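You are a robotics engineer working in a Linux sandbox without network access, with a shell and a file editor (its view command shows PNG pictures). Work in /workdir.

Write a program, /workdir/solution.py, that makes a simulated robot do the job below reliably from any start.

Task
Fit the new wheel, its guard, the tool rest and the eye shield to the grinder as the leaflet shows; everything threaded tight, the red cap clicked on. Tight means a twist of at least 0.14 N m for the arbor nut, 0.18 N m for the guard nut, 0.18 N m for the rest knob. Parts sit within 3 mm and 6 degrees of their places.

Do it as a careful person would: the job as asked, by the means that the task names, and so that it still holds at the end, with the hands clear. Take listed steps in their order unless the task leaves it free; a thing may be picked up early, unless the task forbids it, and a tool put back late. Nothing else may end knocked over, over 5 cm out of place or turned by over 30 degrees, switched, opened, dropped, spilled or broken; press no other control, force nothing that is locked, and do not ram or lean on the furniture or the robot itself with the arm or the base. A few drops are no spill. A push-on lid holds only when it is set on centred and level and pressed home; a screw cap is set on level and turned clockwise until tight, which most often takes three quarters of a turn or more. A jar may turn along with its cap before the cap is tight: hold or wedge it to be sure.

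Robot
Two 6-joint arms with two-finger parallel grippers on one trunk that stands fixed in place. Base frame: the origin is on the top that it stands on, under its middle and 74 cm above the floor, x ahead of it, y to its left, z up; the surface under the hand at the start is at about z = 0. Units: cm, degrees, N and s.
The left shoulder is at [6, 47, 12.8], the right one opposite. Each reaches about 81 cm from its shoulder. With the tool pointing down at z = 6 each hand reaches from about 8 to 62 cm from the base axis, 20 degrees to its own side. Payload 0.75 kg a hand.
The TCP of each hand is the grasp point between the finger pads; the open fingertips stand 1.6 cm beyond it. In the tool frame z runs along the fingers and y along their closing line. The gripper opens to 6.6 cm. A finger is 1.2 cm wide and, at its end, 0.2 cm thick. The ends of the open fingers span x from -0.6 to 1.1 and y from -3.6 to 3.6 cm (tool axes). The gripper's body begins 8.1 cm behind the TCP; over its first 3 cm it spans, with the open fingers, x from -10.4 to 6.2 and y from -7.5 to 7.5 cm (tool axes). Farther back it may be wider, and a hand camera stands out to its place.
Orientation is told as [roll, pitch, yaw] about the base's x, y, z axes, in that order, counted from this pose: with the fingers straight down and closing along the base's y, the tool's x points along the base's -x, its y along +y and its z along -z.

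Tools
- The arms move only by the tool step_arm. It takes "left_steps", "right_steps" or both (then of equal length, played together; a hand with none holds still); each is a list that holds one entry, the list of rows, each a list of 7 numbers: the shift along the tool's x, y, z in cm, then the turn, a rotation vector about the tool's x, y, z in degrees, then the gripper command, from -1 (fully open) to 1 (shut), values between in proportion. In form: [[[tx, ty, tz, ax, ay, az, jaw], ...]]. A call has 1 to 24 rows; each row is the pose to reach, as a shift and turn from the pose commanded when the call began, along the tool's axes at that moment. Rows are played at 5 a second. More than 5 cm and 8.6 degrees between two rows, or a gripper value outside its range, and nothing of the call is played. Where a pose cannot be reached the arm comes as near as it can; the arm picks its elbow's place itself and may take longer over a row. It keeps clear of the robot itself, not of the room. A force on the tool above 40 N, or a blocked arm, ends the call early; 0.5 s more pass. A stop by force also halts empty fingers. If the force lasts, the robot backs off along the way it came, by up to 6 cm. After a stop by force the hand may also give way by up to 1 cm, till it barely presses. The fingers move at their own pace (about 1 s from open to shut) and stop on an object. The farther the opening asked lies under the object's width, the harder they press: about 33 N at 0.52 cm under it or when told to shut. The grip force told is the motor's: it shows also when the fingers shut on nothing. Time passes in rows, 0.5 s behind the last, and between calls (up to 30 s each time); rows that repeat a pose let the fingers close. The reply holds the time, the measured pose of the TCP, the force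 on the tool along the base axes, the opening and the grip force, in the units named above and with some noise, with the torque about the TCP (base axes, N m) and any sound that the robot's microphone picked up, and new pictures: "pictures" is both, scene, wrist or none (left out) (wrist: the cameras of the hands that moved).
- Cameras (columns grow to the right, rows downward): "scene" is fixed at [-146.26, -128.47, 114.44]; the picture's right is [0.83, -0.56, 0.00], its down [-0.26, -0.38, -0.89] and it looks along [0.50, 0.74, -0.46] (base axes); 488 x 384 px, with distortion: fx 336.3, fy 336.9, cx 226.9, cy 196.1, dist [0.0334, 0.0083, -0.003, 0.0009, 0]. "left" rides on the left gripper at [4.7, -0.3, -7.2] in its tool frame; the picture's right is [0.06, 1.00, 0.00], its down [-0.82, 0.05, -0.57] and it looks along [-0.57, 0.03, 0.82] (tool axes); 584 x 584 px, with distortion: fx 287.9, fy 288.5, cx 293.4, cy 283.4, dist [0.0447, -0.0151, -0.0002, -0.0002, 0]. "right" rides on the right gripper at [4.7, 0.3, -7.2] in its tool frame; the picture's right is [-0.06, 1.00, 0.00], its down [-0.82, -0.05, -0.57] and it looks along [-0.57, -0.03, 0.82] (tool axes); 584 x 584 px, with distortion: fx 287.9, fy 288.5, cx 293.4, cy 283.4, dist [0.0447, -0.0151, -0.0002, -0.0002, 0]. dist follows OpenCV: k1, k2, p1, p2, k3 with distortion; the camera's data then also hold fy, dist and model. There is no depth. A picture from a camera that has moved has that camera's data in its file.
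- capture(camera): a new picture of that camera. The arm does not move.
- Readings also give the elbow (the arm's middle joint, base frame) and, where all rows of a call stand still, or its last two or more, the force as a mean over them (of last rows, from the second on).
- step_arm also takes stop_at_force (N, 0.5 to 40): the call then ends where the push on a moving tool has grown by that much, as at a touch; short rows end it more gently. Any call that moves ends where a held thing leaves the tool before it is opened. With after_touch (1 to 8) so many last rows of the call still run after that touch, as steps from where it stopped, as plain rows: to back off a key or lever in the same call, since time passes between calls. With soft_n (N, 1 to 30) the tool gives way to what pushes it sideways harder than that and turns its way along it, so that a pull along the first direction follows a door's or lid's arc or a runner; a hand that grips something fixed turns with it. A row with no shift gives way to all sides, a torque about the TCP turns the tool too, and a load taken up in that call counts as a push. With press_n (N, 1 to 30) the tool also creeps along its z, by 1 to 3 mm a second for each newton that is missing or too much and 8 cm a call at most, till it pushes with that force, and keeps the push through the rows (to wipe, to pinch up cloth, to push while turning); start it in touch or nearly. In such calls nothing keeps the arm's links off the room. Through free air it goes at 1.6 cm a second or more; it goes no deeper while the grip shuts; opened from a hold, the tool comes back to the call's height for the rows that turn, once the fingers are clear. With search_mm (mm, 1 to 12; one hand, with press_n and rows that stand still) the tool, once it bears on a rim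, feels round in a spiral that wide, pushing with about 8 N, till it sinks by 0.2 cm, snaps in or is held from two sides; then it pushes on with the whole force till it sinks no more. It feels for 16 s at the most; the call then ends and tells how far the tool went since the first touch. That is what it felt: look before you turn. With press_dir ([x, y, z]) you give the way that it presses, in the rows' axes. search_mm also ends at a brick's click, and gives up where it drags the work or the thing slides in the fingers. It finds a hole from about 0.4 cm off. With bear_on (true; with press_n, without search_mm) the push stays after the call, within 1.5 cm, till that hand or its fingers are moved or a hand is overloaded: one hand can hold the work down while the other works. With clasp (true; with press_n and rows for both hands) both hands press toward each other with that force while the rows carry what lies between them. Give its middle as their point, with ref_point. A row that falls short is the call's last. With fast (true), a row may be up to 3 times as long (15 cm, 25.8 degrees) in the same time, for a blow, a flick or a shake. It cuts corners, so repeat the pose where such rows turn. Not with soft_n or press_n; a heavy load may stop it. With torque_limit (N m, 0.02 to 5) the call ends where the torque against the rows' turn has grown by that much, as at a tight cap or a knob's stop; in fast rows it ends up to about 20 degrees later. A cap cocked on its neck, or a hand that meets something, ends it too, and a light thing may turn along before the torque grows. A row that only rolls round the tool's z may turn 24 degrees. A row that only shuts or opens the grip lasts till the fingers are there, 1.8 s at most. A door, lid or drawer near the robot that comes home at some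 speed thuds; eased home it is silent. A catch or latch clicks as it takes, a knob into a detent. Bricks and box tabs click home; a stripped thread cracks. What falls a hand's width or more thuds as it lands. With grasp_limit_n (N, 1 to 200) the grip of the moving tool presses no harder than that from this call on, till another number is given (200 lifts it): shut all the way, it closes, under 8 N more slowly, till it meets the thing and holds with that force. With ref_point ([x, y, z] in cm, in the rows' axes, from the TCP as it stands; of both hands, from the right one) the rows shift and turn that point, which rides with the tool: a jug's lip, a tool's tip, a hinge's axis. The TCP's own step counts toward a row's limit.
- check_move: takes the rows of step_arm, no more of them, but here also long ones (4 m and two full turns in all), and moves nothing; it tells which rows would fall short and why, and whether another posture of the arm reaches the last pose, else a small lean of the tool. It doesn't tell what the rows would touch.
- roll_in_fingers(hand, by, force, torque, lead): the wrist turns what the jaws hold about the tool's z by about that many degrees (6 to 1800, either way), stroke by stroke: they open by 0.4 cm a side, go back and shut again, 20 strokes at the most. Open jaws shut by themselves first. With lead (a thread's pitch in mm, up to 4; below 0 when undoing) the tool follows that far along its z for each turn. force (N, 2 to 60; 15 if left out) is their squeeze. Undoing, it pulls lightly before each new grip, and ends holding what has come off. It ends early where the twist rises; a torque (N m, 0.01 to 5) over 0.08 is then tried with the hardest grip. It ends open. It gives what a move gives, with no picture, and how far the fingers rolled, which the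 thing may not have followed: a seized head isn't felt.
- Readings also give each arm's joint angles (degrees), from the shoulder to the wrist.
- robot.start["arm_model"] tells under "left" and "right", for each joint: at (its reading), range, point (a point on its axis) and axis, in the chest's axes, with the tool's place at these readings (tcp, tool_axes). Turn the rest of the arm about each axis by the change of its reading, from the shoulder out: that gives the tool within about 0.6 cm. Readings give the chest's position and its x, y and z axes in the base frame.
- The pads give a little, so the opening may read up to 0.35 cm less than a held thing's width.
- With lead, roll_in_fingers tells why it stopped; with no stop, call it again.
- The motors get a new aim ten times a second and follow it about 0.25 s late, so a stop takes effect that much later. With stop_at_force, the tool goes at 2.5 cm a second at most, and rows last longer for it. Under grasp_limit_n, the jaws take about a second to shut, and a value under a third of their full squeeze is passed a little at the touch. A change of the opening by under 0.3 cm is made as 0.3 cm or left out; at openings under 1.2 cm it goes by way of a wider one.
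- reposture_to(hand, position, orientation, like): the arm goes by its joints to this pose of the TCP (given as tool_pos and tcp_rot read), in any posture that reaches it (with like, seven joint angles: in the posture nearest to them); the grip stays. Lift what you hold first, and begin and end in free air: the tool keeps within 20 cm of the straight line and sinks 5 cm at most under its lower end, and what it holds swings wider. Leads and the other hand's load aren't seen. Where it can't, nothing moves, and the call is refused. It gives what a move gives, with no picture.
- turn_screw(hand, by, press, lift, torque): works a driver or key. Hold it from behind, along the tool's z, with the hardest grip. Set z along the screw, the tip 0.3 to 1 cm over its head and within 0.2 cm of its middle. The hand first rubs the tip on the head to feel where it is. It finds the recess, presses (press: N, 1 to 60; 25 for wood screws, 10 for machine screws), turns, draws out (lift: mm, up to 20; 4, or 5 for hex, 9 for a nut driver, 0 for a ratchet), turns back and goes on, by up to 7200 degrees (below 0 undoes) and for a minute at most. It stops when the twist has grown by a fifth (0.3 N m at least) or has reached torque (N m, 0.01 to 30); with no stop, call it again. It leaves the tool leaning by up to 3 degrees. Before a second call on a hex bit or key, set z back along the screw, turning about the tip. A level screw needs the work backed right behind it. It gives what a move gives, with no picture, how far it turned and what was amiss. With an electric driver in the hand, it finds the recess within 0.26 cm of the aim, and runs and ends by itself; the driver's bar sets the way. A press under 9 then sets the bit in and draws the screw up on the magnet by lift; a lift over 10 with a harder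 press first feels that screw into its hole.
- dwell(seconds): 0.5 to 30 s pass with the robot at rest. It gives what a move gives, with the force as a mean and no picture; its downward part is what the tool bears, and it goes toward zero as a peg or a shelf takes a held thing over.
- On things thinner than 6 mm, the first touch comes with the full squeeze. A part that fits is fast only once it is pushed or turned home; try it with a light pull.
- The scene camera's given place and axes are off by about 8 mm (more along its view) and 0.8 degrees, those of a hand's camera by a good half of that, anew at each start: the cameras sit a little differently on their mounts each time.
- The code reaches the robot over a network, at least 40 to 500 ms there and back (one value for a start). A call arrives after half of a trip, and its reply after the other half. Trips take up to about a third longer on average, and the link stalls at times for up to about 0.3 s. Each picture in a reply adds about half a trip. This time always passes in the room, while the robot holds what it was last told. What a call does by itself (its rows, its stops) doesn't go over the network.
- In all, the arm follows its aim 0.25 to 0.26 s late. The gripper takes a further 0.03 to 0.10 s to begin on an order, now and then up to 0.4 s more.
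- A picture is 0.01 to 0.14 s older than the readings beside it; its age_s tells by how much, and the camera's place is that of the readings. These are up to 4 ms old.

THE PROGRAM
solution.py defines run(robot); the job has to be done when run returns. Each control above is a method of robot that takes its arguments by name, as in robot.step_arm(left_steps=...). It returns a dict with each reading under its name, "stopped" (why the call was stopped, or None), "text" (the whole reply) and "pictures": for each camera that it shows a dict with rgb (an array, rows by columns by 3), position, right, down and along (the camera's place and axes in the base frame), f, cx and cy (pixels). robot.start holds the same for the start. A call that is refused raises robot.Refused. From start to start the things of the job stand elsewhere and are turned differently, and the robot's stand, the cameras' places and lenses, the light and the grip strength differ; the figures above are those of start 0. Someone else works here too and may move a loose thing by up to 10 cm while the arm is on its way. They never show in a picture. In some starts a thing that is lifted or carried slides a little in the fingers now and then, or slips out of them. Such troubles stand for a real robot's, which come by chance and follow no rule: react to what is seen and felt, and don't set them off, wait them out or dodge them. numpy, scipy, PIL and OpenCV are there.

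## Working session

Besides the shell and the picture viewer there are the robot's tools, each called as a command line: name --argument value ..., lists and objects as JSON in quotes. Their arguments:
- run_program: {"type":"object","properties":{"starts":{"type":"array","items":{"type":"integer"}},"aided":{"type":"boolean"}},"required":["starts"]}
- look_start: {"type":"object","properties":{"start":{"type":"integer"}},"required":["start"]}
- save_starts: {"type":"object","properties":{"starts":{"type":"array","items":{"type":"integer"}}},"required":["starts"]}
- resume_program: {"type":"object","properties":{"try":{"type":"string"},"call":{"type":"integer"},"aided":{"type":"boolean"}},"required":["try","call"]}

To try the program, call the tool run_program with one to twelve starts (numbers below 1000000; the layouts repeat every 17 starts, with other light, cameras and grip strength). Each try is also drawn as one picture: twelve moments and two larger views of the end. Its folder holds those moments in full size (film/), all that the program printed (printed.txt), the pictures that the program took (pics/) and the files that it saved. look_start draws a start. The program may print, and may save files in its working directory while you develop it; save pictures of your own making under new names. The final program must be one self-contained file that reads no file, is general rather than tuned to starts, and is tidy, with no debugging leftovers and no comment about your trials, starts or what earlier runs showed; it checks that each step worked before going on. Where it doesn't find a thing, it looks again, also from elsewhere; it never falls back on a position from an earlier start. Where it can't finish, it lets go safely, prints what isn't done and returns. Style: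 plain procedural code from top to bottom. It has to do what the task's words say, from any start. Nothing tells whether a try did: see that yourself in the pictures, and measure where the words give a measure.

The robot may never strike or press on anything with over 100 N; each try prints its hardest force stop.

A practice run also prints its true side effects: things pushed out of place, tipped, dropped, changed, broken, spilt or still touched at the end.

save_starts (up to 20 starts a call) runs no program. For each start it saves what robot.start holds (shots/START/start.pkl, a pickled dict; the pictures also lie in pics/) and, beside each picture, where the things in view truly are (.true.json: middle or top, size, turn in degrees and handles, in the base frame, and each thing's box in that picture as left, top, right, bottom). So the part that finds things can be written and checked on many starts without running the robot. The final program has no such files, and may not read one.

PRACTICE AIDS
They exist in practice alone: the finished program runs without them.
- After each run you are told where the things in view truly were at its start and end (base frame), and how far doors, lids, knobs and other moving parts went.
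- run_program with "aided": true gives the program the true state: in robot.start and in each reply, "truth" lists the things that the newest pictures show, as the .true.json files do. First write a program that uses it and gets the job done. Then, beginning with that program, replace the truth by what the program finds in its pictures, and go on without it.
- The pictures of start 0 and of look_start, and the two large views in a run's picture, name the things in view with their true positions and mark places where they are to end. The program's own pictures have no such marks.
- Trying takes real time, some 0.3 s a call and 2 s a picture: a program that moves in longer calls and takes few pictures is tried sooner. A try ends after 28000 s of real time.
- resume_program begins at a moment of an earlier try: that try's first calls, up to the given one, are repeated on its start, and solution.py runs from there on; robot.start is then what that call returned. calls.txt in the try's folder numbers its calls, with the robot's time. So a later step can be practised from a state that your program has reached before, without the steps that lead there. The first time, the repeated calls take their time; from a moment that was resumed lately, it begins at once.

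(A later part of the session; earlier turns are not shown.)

```bash
cd /workdir; ls runs | tail -30; wc -l src/*
```

```text
016_start0
016_start1
016_start3
016_start5
016_start6
017_start3
018_start0
018_start1
018_start10
018_start11
018_start2
018_start3
018_start4
018_start5
018_start6
018_start7
018_start8
018_start9
019_start0
019_start1
019_start10
019_start11
019_start2
019_start3
019_start4
019_start5
019_start6
019_start7
019_start8
019_start9
   169 src/s1_kin.py
   139 src/s2a_solids.py
    23 src/s2b_hand.py
    76 src/s2c_models.py
    60 src/s3_cam.py
   151 src/s3b_fit.py
   138 src/s4_cal.py
   219 src/s5_find.py
    57 src/s5b_fallen.py
   173 src/s6_room.py
   155 src/s6b_move.py
   200 src/s7_plan.py
    77 src/s7b_right.py
   120 src/s8_survey.py
   315 src/s9_handle.py
   194 src/t1_job.py
  2266 total
```

```bash
cd /workdir; for s in 0 1 2 3 4 5 6 7 8 9 10 11; do echo "--- $s"; grep -a '^####' runs/019_start$s/out.txt | cut -c1-160; done; cat dev/drop.py
```

```text
--- 0
--- 1
--- 2
--- 3
--- 4
--- 5
--- 6
--- 7
--- 8
--- 9
--- 10
--- 11


def run(robot):
    robot=Spy(robot); note(robot.start)
    for hand in HANDS: settle_command(robot,hand)
    if not look_over(robot): return
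    clear_hands(robot); started(robot)
    S=int(os.getcwd().split('start')[-1].split('_')[0]); rng=np.random.default_rng(S)
    X=['knob','cap','tool rest','spark guard','eye shield','wheel','knob','cap','flange','tool rest','spark guard','eye shield','collar','bush','arbor nut','bearing','guard back']
    for kind in ['sleeve','guard nut']+[X[(S*5+k*3)%len(X)] for k in range(9)]:
        if time.time()-T0>2300: break
        failed_picks.clear(); moves=[]
        for part in [p for p in scene['loose'] if p['kind']==kind and not has_fallen(p)]:
            G=grasps_of(kind)
            for hand in HANDS:
                moves+=[{'cost':g['cost']+t[0]+rng.random(),'hand':hand,'part':part,'grasp':g,'stand':t[1],'opening':t[2]} for g,t in zip(G,picks(hand,kind,stands_of(kind,part['pose']),G,things(part)))]
        move=cheapest(moves)
        if move['cost']==math.inf: say('#### skip',kind); continue
        hand=move['hand']; park(robot,other(hand)); say('####',kind,round(time.time()-T0))
        if pick_up(robot,move):
            here=tool_pose(hand)
            for k in range(200):
                a=rng.uniform(0,360); R=rot_z(rng.uniform(-40,40))@rot_z(a)@rot_y(rng.uniform(5,15) if kind in WIDE else rng.uniform(45,80))@rot_z(-a)@here[1]
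                pose=here[0]+(*rng.normal(size=2)*1.5,rng.uniform(-2,2)+k*.02),R
                if strain(hand,pose)<3 and clearance(np.vstack([hand_balls(OPEN),part_balls(kind,arms[hand]['hold'])]),[pose],things())[0]>.8 and travel(robot,hand,pose): break
            if arms[hand]['part']:
                lose_part(hand); play(robot,with_jaws(hand,OPEN),still=4)
        for k in range(6):
            while scene['lost']:
                ok=search_near(robot,*scene['lost'].pop())
            F=[p for p in scene['loose'] if p['kind']==kind and has_fallen(p)]
            if not F or k==5: say('#### result',kind,k,'fallen' if F else 'upright' if ok else 'notfound',truth(kind,scene['loose'][-1]['pose'][0]) if ok else ''); break
            move=cheapest(plan_righting(p) for p in F)
            if move['cost']==math.inf: say('#### result',kind,k,'noplan'); F[0]['kind']=kind; break
            hand=move['hand']; t0=compose(move['stand'],move['grasp']['pose'])[1]; t1=compose(move['to'],move['grasp']['pose'])[1]; f=lambda R:round(math.degrees(math.atan2(-R[2,0],-R[2,2])))
            say('=====',kind,round(move['cost'],1),hand,f"{f(t0)}({round(math.degrees(math.asin(t0[2,1])))})>{f(t1)}",pp(move['stand']),'to',pp(move['to']))
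            park(robot,other(hand))
            if pick_up(robot,move):
                say('picked',forces(hand),pp(arms[hand]['hold'],invert(move['grasp']['pose'])))
                if not put_down(robot,hand,move['to'],invert(arms[hand]['hold'])) and arms[hand]['part']:
                    say('not put'); lose_part(hand); play(robot,with_jaws(hand,OPEN),still=4)
        savecalls()
    clear_hands(robot); savecalls(); dump('end'); print('done')
```

```bash
cd /workdir; ls runs/019_start0 | head -20; ls runs/019_start0 | wc -l; for s in 0 1 2 3 4 5 6 7 8 9 10 11; do echo "--- $s"; grep -a '#### [rs][ek][si]' runs/019_start$s/out.txt | cut -c1-110; done; head -30 runs/019_start0/out.txt | cut -c1-200
```

```text
calls.pkl
calls.txt
end.pkl
film
film.png
out.txt
pick018.pkl
pick019.pkl
pick036.pkl
pick037.pkl
pick057.pkl
pick058.pkl
pick069.pkl
pick070.pkl
pick090.pkl
pick091.pkl
pick112.pkl
pick113.pkl
pick129.pkl
pick130.pkl
117
--- 0
55 #### result sleeve 1 upright true [12.7, -12.3] z0.0 y178 t0
67 #### result guard nut 0 notfound 
110 #### result knob 1 upright true [12.4, -20.4] z0.0 y45 t0
126 #### result spark guard 0 upright true [42.8, -35.0] z0.0 y37 t0
165 #### result knob 1 upright true [12.8, -20.3] z0.0 y134 t0
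184 #### result tool rest 0 upright true [13.3, -6.8] z0.0 y139 t0
222 #### result collar 1 upright true [40.7, 30.0] z0.0 y-139 t0
260 #### result bearing 1 upright true [14.5, 5.9] z0.0 y-56 t180
297 #### result cap 1 notfound 
354 #### result eye shield 2 upright true [39.4, 32.2] z0.0 y-142 t0
354 #### skip cap
--- 1
34 #### result sleeve 0 upright true [33.5, -36.3] z-0.2 y-32 t90
93 #### result guard nut 2 upright true [22.2, 0.0] z0.0 y-141 t0
105 #### result wheel 0 upright true [43.3, 16.6] z-0.4 y-138 t16
122 #### result flange 0 upright true [31.8, 0.7] z0.0 y68 t0
146 #### result eye shield 0 noplan
184 #### result arbor nut 1 upright true [12.2, -17.9] z0.0 y-28 t180
241 #### result knob 2 upright true [12.1, 21.9] z0.0 y46 t0
259 #### result spark guard 0 upright true [27.6, -60.2] z0.0 y164 t0
318 #### result knob 2 upright true 
358 #### result tool rest 1 upright true [16.0, 5.7] z0.0 y-20 t0
376 #### result collar 0 upright true [32.6, -9.9] z0.0 y-92 t180
--- 2
51 #### result sleeve 1 upright true [22.2, -24.0] z0.0 y-127 t0
112 #### result guard nut 2 upright true [18.1, -14.0] z0.0 y-46 t0
130 #### result spark guard 0 noplan
146 #### result bush 0 upright true [45.0, -6.2] z0.0 y73 t0
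160 #### result guard back 0 upright true [38.2, 23.5] z0.0 y-97 t0
201 #### result tool rest 1 upright true [15.4, -1.1] z0.0 y29 t0
214 #### result wheel 0 upright true [30.8, 43.7] z-1.0 y-119 t21
231 #### result flange 0 upright true [20.3, 26.1] z0.0 y-65 t0
291 #### result eye shield 2 upright true [11.8, 14.4] z0.0 y-69 t0
311 #### result arbor nut 0 noplan
364 #### result knob 2 upright true [40.3, -28.6] z0.0 y-126 t0
--- 3
54 #### result sleeve 1 upright true [18.4, -16.1] z0.0 y22 t180
111 #### result guard nut 2 upright true [14.5, 22.0] z0.0 y109 t0
127 #### result bearing 0 upright true [24.3, 10.1] z0.0 y-126 t0
170 #### result cap 1 notfound 
188 #### result eye shield 0 upright true [16.2, 28.7] z0.0 y40 t0
188 #### skip cap
280 #### result spark guard 5 fallen true [18.8, -43.2] z-1.5 y-158 t92
302 #### result bush 0 notfound 
315 #### result guard back 0 upright true [40.2, 14.9] z0.0 y-146 t0
354 #### result tool rest 1 upright true [31.6, -37.2] z0.0 y-64 t0
366 #### result wheel 0 upright true [51.9, 35.6] z3.0 y-103 t0
--- 4
61 #### result sleeve 2 upright true [17.8, -11.9] z0.0 y118 t0
100 #### result guard nut 1 upright true [13.4, -19.9] z0.0 y158 t0
116 #### result spark guard 0 upright true [26.3, -8.4] z0.0 y-138 t0
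154 #### result knob 1 upright true [18.1, 30.0] z0.0 y-74 t0
189 #### result tool rest 1 upright true [24.9, -30.9] z0.0 y-151 t0
205 #### result collar 0 upright true [22.8, -16.2] z0.0 y25 t180
224 #### result bearing 0 upright true [19.9, 6.6] z0.0 y-10 t0
274 #### result cap 2 notfound 
345 #### result eye shield 2 noplan
345 #### skip cap
408 #### result spark guard 2 upright true [45.5, 29.3] z0.0 y-104 t0
--- 5
53 #### result sleeve 1 upright true [11.7, -12.0] z0.0 y-48 t0
109 #### result guard nut 2 upright true [14.0, 19.7] z0.0 y173 t0
124 #### result flange 0 upright true [25.1, 20.3] z0.0 y142 t0
223 #### result eye shield 4 upright true [26.7, 35.5] z0.0 y-120 t0
240 #### result arbor nut 0 notfound 
296 #### result knob 2 upright true [41.6, -30.3] z0.0 y54 t0
315 #### result spark guard 0 upright true [17.5, -18.4] z0.0 y126 t0
334 #### result knob 0 notfound 
352 #### result tool rest 0 upright true [5.5, -33.7] z0.0 y-108 t0
372 #### result collar 0 upright true [50.4, 11.3] z0.0 y46 t0
389 #### result bearing 0 upright true [6.1, 28.4] z0.0 y178 t0
--- 6
35 #### result sleeve 0 notfound 
100 #### result guard nut 2 upright true [19.8, -29.9] z0.0 y-57 t0
119 #### result bush 0 notfound 
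132 #### result guard back 0 upright true [48.4, 19.7] z0.0 y-172 t0
150 #### result tool rest 0 upright true [22.2, -13.0] z0.0 y179 t0
163 #### result wheel 0 notfound 
182 #### result flange 0 noplan
306 #### result eye shield 5 fallen true [47.7, 33.4] z-3.6 y-29 t90
322 #### result arbor nut 0 upright true [22.2, -0.2] z0.0 y-125 t0
382 #### result knob 2 upright true 
420 #### result spark guard 1 upright true [11.9, -21.5] z0.0 y148 t0
--- 7
60 #### result sleeve 1 upright true [14.5, -4.3] z0.0 y-18 t0
176 #### result guard nut 5 fallen true [20.5, -12.4] z0.0 y-27 t0
295 #### result cap 5 fallen true 
404 #### result eye shield 5 fallen true [24.7, 25.0] z-3.1 y74 t90
404 #### skip cap
536 #### result spark guard 5 fallen true [15.1, -35.5] z-1.5 y76 t92
--- 8
51 #### result sleeve 1 upright true 
91 #### result guard nut 1 upright true 
128 #### result knob 1 upright true [23.0, 23.9] z0.0 y-165 t0
145 #### result tool rest 0 upright true 
164 #### result collar 0 upright true 
177 #### result bearing 0 notfound 
199 #### result cap 0 noplan
279 #### result eye shield 3 upright true 
279 #### skip cap
297 #### result spark guard 0 upright true 
314 #### result bush 0 notfound 
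--- 9
58 #### result sleeve 1 upright true [23.0, -21.7] z0.0 y159 t0
92 #### result guard nut 1 upright true [17.4, -34.1] z0.0 y10 t0
111 #### result eye shield 0 notfound 
130 #### result arbor nut 0 upright true [45.2, -0.9] z0.0 y-172 t0
165 #### result knob 1 upright true [24.6, 20.3] z0.0 y175 t0
245 #### result spark guard 3 notfound 
299 #### result knob 2 upright true [24.8, 20.2] z0.0 y-5 t0
334 #### result tool rest 1 upright true [10.0, -23.0] z0.0 y159 t0
353 #### result collar 0 upright true [22.3, 12.8] z0.0 y123 t180
371 #### result bearing 0 notfound 
--- 10
51 #### result sleeve 1 upright true [12.2, -14.1] z0.0 y180 t0
68 #### result guard nut 0 upright true [27.1, -38.8] z0.0 y14 t0
81 #### result guard back 0 upright true [42.5, 22.0] z0.0 y53 t0
123 #### result tool rest 1 upright true [14.7, -27.4] z0.0 y-109 t0
136 #### result wheel 0 upright true [43.9, 42.2] z-1.1 y-50 t23
153 #### result flange 0 upright true [21.6, 4.8] z0.0 y127 t0
172 #### result eye shield 0 noplan
190 #### result arbor nut 0 upright true [23.5, -12.0] z0.0 y114 t180
226 #### result knob 1 upright true [22.9, -20.2] z0.0 y26 t0
263 #### result spark guard 1 upright true [30.9, -27.5] z0.0 y90 t0
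300 #### result knob 1 upright true [22.6, -20.2] z0.0 y-144 t0
--- 11
51 #### result sleeve 1 upright true [25.7, -24.1] z0.0 y46 t180
63 #### result guard nut 0 notfound 
143 #### result eye shield 3 notfound 
155 #### result cap 0 upright true 
173 #### result spark guard 0 upright true [21.5, -52.8] z0.0 y132 t0
192 #### result bush 0 notfound 
206 #### result guard back 0 upright true [38.8, 14.7] z0.0 y-99 t0
223 #### result tool rest 0 upright true [26.6, -39.1] z0.0 y-166 t0
231 #### result wheel 0 upright true [33.2, 31.6] z3.0 y-124 t0
247 #### result flange 0 upright true [20.7, 26.1] z0.0 y-96 t0
247 #### skip eye shield
16 missing [] 515
16 #### sleeve 522
18   close 0.62 0.51 [ 13.61 -15.88  -0.  ] l0.0 y0 true [14.5, -16.2] z0.0 y-147 t0
19   close 0.55 0.43 [ 13.55 -15.9   -0.  ] l0.0 y0 true [14.5, -16.2] z0.0 y-147 t0
21   near [ 0.   -0.15 -0.09] F [-1.1 -0.9  1.9] T [-0.16 -0.09 -0.06] w 3.1 g 0.0
24 LOST right [ 18.3  -12.38  10.04] l62.0 y55
25   ! step_arm {'heard': 'thud'}
30 search sleeve [ 18.3  -12.38  10.04] 3 [(0.43, '[ 12.83 -18.21   0.59] l87.8 y117'), (0.43, '[ 16.42 -15.47   0.74] l91.8 y-43'), (0.43, '[ 12.84 -18.23   0.62] l88.4 y121')] true [15.2, -17.0] z-0
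33 search sleeve [ 14.61 -16.84   0.67] 3 [(0.48, '[ 12.71 -18.07   0.43] l90.3 y130'), (0.47, '[ 16.3  -15.33   0.4 ] l89.7 y-53'), (0.47, '[ 16.3  -15.33   0.39] l89.7 y-59')] true [15.2, -17.0] z-0
33 ===== sleeve 1.4 right -25(0)>65 [ 12.71 -18.07   0.43] l90.3 y130 to [ 12.  -12.    4.5] l180.0 y12
36   close 0.47 0.99 [ 12.68 -18.04   0.43] l90.3 y129 true [15.2, -17.0] z-0.2 y-53 t90
37   close 0.52 1.0 [ 12.64 -18.03   0.43] l90.3 y129 true [15.2, -17.0] z-0.2 y-53 t90
39   near [-0.02 -0.13 -0.13] F [-1.1 -2.5  2.5] T [-0.12 -0.03 -0.1 ] w 3.1 g 0.2
41 picked F [ 0.6  0.1 -4.8] T [ 0.16 -0.02  0.09] w 1.13 g 32.9 [ 0.08  0.   -0.1 ] rot [ 0.1  0.1 -0.1]
45   put [ 0.   -0.   -0.16] F [-0.7 -1.6  4.5] T [-0.05 -0.04 -0.12] w 1.1 g 33.3
52 search sleeve [ 12. -12.   0.] 3 [(0.74, '[ 11.96 -12.04  -0.  ] l0.0 y0'), (0.36, '[ -6.27 -26.44   0.35] l86.5 y-24'), (0.33, '[ -6.1  -31.04   0.62] l92.0 y-168')] true [12.7, -12.3] z0.0 y178 t
55 search sleeve [ 11.96 -12.04   2.25] 3 [(0.52, '[ 12.03 -12.04  -0.  ] l0.0 y0'), (0.13, '[ 13.49 -11.8    1.2 ] l0.0 y-0'), (0.1, '[ 12.92 -13.14   1.2 ] l0.0 y0')] true [12.7, -12.3] z0.0 y178 t0
55 #### result sleeve 1 upright true [12.7, -12.3] z0.0 y178 t0
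55 #### guard nut 678
57   close 0.82 0.85 [ 24.13 -28.04  -0.  ] l0.0 y0 true [24.9, -28.2] z0.0 y100 t0
58   close 0.8 0.88 [ 24.11 -28.03  -0.  ] l0.0 y0 true [24.9, -28.2] z0.0 y100 t0
60   near [-0.    0.05  0.02] F [-0.3  0.9  3.1] T [-0.13  0.11 -0.07] w 4.39 g 0.0
63 LOST right [ 24.04 -24.74   7.1 ] l54.8 y14
65   ! step_arm {'heard': 'thud, thud, thud'}
67 search guard nut [ 24.04 -24.74   7.1 ] 3 [] true [27.8, -22.1] z0.0 y156 t0
67 #### result guard nut 0 notfound 
67 #### knob 720
69   close 0.73 0.76 [14.21 -2.73  0.  ] l0.0 y30 true [14.9, -2.9] z0.0 y-59 t0
70   close 0.5 0.62 [14.19 -2.74  0.  ] l0.0 y33 true [14.9, -2.9] z0.0 y-59 t0
72   near [-0.06 -0.11 -0.03] F [-0.1 -1.7  1.9] T [-0.19 -0.01 -0.02] w 4.51 g 0.0
```

```bash
cd /workdir; cat src/s2c_models.py src/s5b_fallen.py src/s7b_right.py
```

```text
# ----------------------------------------------------------------------------- shapes of the grinder and its parts
# The grinder's frame lies on the table under the shaft. A part's frame lies at the foot of its main hole,
# turned as the part sits on the grinder.

PLATE, STUD_TIP, SHAFT_TIP, POST_TIP = 12.6, 18.4, 18., 19.05
STUD_ANGLES = (0., 115., -115.)
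STUDS = [tuple(turned((8.1, 0.), angle)) for angle in STUD_ANGLES]
POST, REST_SCREW, REST_PIN = (-7.8, 6.25), (-9.4, -5.4), (-9.4, -3.)


def square(half, x=0., y=0.):
    return rectangle(x - half, x + half, y - half, y + half)


def pin(radius, at, bottom, top):
    return prism(circle(radius, *at), bottom, top - .13), prism(circle(radius - .11, *at), top - .03, top)


def grinder_model():
    rest_arm = np.vstack([(-3.5, .99), circle(.5, -10.3, -1.66, 107., 180.), circle(.5, -10.3, -6.45, 180., 270.), (-8.38, -6.95), (-2.5, -3.66)])
    solids = [prism(circle(5.), 10.55, PLATE, circle(1.82)), prism(circle(4.9), 10.55, 12., seen=False),
              prism(lug(141.3, 3., 3.39, 10., 1.), 11.77, PLATE), prism(rest_arm, 11.77, PLATE),
              prism(square(.4, *POST), PLATE, 18.2), *pin(.27, POST, 18.2, POST_TIP),
              *pin(.3, REST_SCREW, PLATE, 14.1), *pin(.3, REST_PIN, PLATE, 13.5),
              prism(circle(.75), 12., 13.8), *pin(.6, (0., 0.), 13.8, SHAFT_TIP),
              prism(rectangle(-5.1, 5.1, -8.8, -7.85), 1.5, 11.15), prism(rectangle(-4.4, 3.2, -8., -3.), 4.8, 10., seen=False),
              prism(circle(4.7), 4.8, 10.55, seen=False), prism(rectangle(-6., 6., -5., 6.1), 1.5, 4.8), prism(rectangle(-6.8, 6.8, -9.2, 7.1), 0., 1.5)]
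    for angle, stud in zip(STUD_ANGLES, STUDS):
        solids += [prism(lug(angle, 3., 3.29, 8.1, 1.), 11.77, PLATE), *pin(.3, stud, PLATE, STUD_TIP)]
    return model(*solids)


def guard_plate(bottom, top, *holes):
    disc = np.vstack([circle(7.1, 0., 0., -140., 130.), circle(3.6, 0., 0., 130., 220.)])
    return [prism(disc, bottom, top, *holes)] + [prism(lug(angle, 6., 2.75, 8.1, 1.09), bottom, top, circle(.38, *stud))
                                                 for angle, stud in zip(STUD_ANGLES, STUDS)]


def knob_outline(radius):
    angles = np.radians(np.arange(32) * 11.25)
    return np.c_[np.cos(angles), np.sin(angles)] * (radius + .15 * np.cos(4 * angles))[:, None]


GRINDER = grinder_model()
SHAPES = {
    'grinder': GRINDER,
    'leaflet': model(prism(rectangle(0., 6., -21.1, 21.1), 0., .7)),
    'bearing': model(ring(3.5, 1.58, 0., 1.1), ring(3.05, 2.07, 1.1, 1.11)),
    'guard back': model(*guard_plate(0., .3, circle(1.93)), ring(4.75, 3.87, .3, 1.3)),
    'collar': model(ring(2.5, 1.73, 0., 1.)),
    'flange': model(ring(4.4, 1.36, 0., .67), ring(1.5, 1.36, .67, .8), prism(circle(1.1), .67, .8, circle(.72), seen=False)),
    'bush': model(ring(2.48, 1.3, .08, 1.43)),
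    'wheel': model(ring(12.5, 2.58, 0., 1.6), ring(6.3, 2.58, 1.6, 1.61)),
    'arbor nut': model(ring(2.92, 1.3, 0., 1.2)),
    'sleeve': model(ring(1.3, .7, 0., 4.5)),
    'hood': model(*guard_plate(4.5, 4.8), prism(circle(2.2), 4.8, 6.1),
                  prism(np.vstack([circle(7.1, 0., 0., -140., 130.), circle(6.85, 0., 0., 130., -140.)]), 0., 4.5)),
    'guard nut': model(ring(2.58, .63, .75, 1.6), ring(1.3, .63, 0., .75)),
    'tool rest': model(prism(rectangle(-1.4, 1.4, -1.5, 3.75), 0., .7, circle(.36), circle(.36, 0., 2.4)),
                       prism(rectangle(-1.4, 2.87, 3.75, 4.22), .1, 5.2)),
    'knob': model(prism(knob_outline(1.37), 1.57, 2.27), prism(knob_outline(1.17), 2.48, 2.5), prism(circle(.9), 0., 1.57)),
    'spark guard': model(prism([(-1.1, 1.1), (-1.1, -1.), (2.2, -2.55), (2.55, -2.2), (1., 1.1)], 0., .8, square(.45)),
                         prism(turned(rectangle(1.45, 3.45, -.14, .14), -45.), .8, 4.2)),
    'eye shield': model(prism(square(.85), 0., 4.8, square(.45)), prism(turned(rectangle(1.04, 7.07, -.15, .15), -140.), .3, 4.8)),
    'cap': model(prism(circle(.85), 0., 1.27, rounded=True), prism(circle(.77), 1.35, 1.36)),
    'block': model(prism(circle(3.6), 0., .5), prism(circle(2.2), .5, 3.)),
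    'peg board': model(prism(rectangle(-1.8, 1.8, -6., 6.), 0., 1.2), *[prism(circle(.24, 0., y), 1.2, 2.8) for y in (-4.2, 0., 4.2)]),
}
LEAFLET = model(prism(rectangle(0., 30.2, -21.1, 21.1), -.1, 0.), prism(rectangle(0., 30.2, -21.1, 21.1), -9., -.2, seen=False))
LEAFLET_FOOT = model(prism(rectangle(0., 20., -21.1, 21.1), 0., .6, seen=False))
LEAFLET_LEAN = np.array([0., 0., .5]), rot_y(-60.2)
ARM_FOOT = model(prism(turned(circle(11.4)[::8], 22.5), 0., 2.2, seen=False), prism(circle(7.), 2.2, 17., seen=False),
                 prism(rectangle(-19., 0., -6., 6.), 0., 8., seen=False))
ROBOT = [(model(prism(circle(5.2), 0., 60., seen=False)), upright(0., 0.)), (ARM_FOOT, upright(5.6, 47.)), (ARM_FOOT, upright(5.6, -47.))]


# ----------------------------------------------------------------------------- finding a part that has fallen

REVERSIBLE = ('bearing', 'collar', 'bush', 'wheel', 'arbor nut', 'sleeve')


def rests_of(kind):
    """The poses in which a part can lie on the table, its centre of weight over the origin."""
    shape, repeats = SHAPES[kind], LOOKS[kind][1]
    centre, faces, rests, downs = weight_centre(shape), ConvexHull(corners_of(*shape['solids'])).equations, [], []
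    heights = -(faces[:, :3] @ centre + faces[:, 3])
    for index in np.argsort(heights)[:(heights < heights.min() + 2.5).sum()]:
        down, height = faces[index, :3], heights[index]
        same = any(abs(down[2] - before[2]) < .1 if repeats != 1 else down @ before > .96 for before in downs)
        if (faces[:, :3] @ (centre + height * down) + faces[:, 3]).max() < .003 and not same and not (kind in REVERSIBLE and down[2] > .9):
            downs.append(down)
            axes = rot_y(math.degrees(math.acos(np.clip(-down[2], -1, 1)))) @ rot_z(-heading(down))
            rests.append((height * UP - axes @ centre, axes))
    return rests


def ways_about(kind, pose, shift, rise, lean, turn):
    """The steps by which a part that lies somewhere may be off, turning about its centre of weight."""
    lever = -pose[1] @ weight_centre(SHAPES[kind])
    return np.vstack([np.diag([shift, shift, rise, 0., 0., 0.])[:3], [np.r_[np.radians(np.cross(axis, lever)), axis] for axis in np.diag([lean, lean, turn])]])


def fit_lying(views, kind, pose, others):
    """Fits a part that may lean a little otherwise than at pose, a wide one also much otherwise. Returns its score and pose."""
    shape, turn = SHAPES[kind], 8. * (LOOKS[kind][1] > 0 or is_aslant(pose))
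    for size in (1., .6, .25) if kind in WIDE else (.5,):
        ways = ways_about(kind, pose, .6 * size, (1. if kind in WIDE else .2) * size, 10. * size, turn)
        pose = home_in(sights_of(views, [(shape, pose)], others, 5. if kind in WIDE else 2.5), pose, ways)
    pose, agreement, _ = refine(sights_of(views, [(shape, pose)], others, 2.), pose, ways, (2.5, 1.5))
    sunk = max(0., -.3 - (pose[0] + corners_of(*shape['solids']) @ pose[1].T)[:, 2].min())
    return agreement * doubt(views, kind, pose, others) - sunk, pose


def find_fallen(views, kind, others, low, high):
    """Fits of a part that may lie in any way, the best first: (score, pose). Standing upright is taken as likeliest."""
    shape, masks, starts = SHAPES[kind], [clear_pixels(view, others) for view in views], []
    found = [(score, pose) for score, _, pose in candidates(views, masks, kind, others, low, high, 8)]
    for rest in rests_of(kind) + [upright(0., 0., 1.5)] * (kind in WIDE):
        steps, rough = step_grid((1., .2), (1., .2), None, None, None, (7., 7.) if LOOKS[kind][1] or is_aslant(rest) else None), []
        for pose in proposals(views, masks, kind, rest, low, high, 60 if is_aslant(rest) else 8):
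            for start in starting_turns(kind, pose)[:1 if is_aslant(rest) else None]:
                scores = edge_scores(sights_of(views, [(shape, start)], others, 4.), start, steps, 1.5)
                rough.append((scores.max(), moved(start, steps[scores.argmax()])))
        starts += [pose for _, pose in sorted(rough, key=lambda entry: -entry[0])[:6 if is_aslant(rest) else 3]]
    for start in starts:
        near = best_views(views, (shape, start), others, 4)
        if len(near) > 1:
            score, pose = fit_lying(near, kind, start, others)
            if kind in WIDE or lean_of(pose) > LEVEL:
                found.append((score - .04, pose))
    return sorted((entry for entry in found if not overlap(kind, entry[1], others)), key=lambda entry: -entry[0])


# ----------------------------------------------------------------------------- setting a fallen part upright

# Further grips, for parts that may lie on the faces by which they are mostly held.
SIDE_GRIPS = {'tool rest': [((0., 1., .35), 90., 2.8, 0., 0.), ((.73, 3.985, 3.5), 90., 4.27, 0., 1.)],
              'spark guard': [((-.45, -.22, .4), 0., 2.65, 0., 1.), ((.22, .45, .4), 90., 2.65, 0., 1.)]}
LEANS = np.arange(-180., 180., 5.)


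def has_fallen(part):
    return lean_of(part['pose']) > (35. if part['kind'] in WIDE else LEVEL)


def lying_grasps(kind, pose):
    """The ways to grip a part as it lies, with the fingers anywhere round their closing line and clear of the table."""
    grasps, repeats, ends = [], LOOKS[kind][1], (1, -1) if kind == 'sleeve' else (1,)
    for (middle, direction, width, _, drawback), end in ((grip, end) for grip in GRIPS[kind] + SIDE_GRIPS.get(kind, []) for end in ends):
        middle = weight_centre(SHAPES[kind]) + end * (middle - weight_centre(SHAPES[kind]))
        if direction is not None:
            sides = direction + np.arange(0., 360., 90. if repeats == 4 else 180.)
        else:
            sides = heading(pose[1][2]) + np.arange(0., 360., 180. if is_aslant(pose) else 20.)
        centre, fingers = pose[0] + pose[1] @ middle, hand_balls(width + .9)[:-len(BOX_BALLS), :3]
        for azimuth, tilt in ((azimuth, tilt) for azimuth in sides for tilt in LEANS):
            axes = pose[1] @ tool_axes(azimuth, tilt)
            position = centre - axes @ (FINGERTIP - (0., 0., .6))
            rise = max(0., .1 - (position + fingers @ axes.T)[:, 2].min())
            at = compose(invert(pose), (position + rise * UP, axes))
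            if axes[2, 2] < -.35 and abs(axes[2, 1]) < .8 and rise < .65 and spares_part(kind, at, width):
                grasps.append({'pose': at, 'width': width, 'azimuth': azimuth, 'tilt': tilt, 'end': end, 'leeway': .3,
                               'cost': drawback + 2 * rise + 8 * axes[2, 1] ** 2})
    return grasps


def outcomes(kind, azimuth, end):
    """For each lean toward an azimuth in which a part may be let go, the cost of its fall and of the work that is left then."""
    shape, index = SHAPES[kind], np.arange(len(LEANS))
    heights = np.array([-((corners_of(*shape['solids']) - weight_centre(shape)) @ (rot_y(lean) @ rot_z(-azimuth))[2]).min() for lean in LEANS])
    for _ in LEANS:
        beside = (index[:, None] + (0, -1, 1)) % len(LEANS)
        index = beside[np.arange(len(LEANS)), heights[beside].argmin(1)]
    left = np.abs(LEANS[index]) if end > 0 else 180. - np.abs(LEANS[index])
    left = np.minimum(left, 180. - left) if kind in REVERSIBLE else left
    cost = np.where(left < LEVEL, 0., 7. + left / 12)
    return np.abs(wrap(LEANS - LEANS[index])) / 15 + sum(share * np.roll(cost, shift) for shift, share in zip(range(-2, 3), (.1, .2, .4, .2, .1)))


def plan_righting(part):
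    """The move that best turns a fallen part toward upright: picked up with the hand leaning one way, set down with it leaning the other."""
    kind, obstacles, options, costs = part['kind'], things(part), [], {}
    grasps, corners = lying_grasps(kind, part['pose']), corners_of(*SHAPES[kind]['solids'])
    for hand in HANDS:
        takes = sorted(zip(grasps, picks(hand, kind, [part['pose']], grasps, obstacles)), key=lambda pair: pair[0]['cost'] + pair[1][0])
        for rank, (grasp, take) in enumerate(takes):
            alike = [before for before, _ in takes[:rank] if all(before[key] == grasp[key] for key in ('tilt', 'width', 'end'))]
            if take[0] == math.inf or alike and LOOKS[kind][1] != 1:
                continue
            key = grasp['azimuth'], grasp['end']
            costs[key] = costs[key] if key in costs else outcomes(kind, *key)
            for lean, cost in zip(LEANS, costs[key]):
                if -60. <= wrap(grasp['tilt'] - lean) <= 75.:
                    axes = rot_y(lean) @ rot_z(-grasp['azimuth'])
                    rest = -np.r_[(axes @ weight_centre(SHAPES[kind]))[:2], (corners @ axes[2]).min()], axes
                    points = compose(rest, grasp['pose'])
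                    heights = points[0][2] + hand_balls(grasp['width'], 2)[:, :3] @ points[1][2] - hand_balls(grasp['width'], 2)[:, 3]
                    drop = max(0., -heights[:-len(BOX_BALLS)].min())
                    if drop < .7 and heights[-len(BOX_BALLS):].min() + drop > -.25:
                        options.append((grasp['cost'] + take[0] + cost + 4 * drop, hand, grasp, take[2], shifted(rest, drop * UP)))
    best, spots = {'cost': math.inf}, free_spots(kind, obstacles)
    for cost, hand, grasp, opening, rest in sorted(options, key=lambda option: option[0])[:150]:
        if cost < best['cost'] - .5:
            stands = [compose(upright(*spot, yaw), rest) for spot in spots for yaw in np.arange(0., 360., 20.)]
            give, stand, _ = rated(hand, stands, [grasp], pick_path, (.6,), obstacles, kind)[0]
            if cost + give < best['cost']:
                best = {'cost': cost + give, 'hand': hand, 'part': part, 'grasp': grasp, 'stand': part['pose'], 'opening': opening, 'to': stand, 'staged': True}
    return best
```

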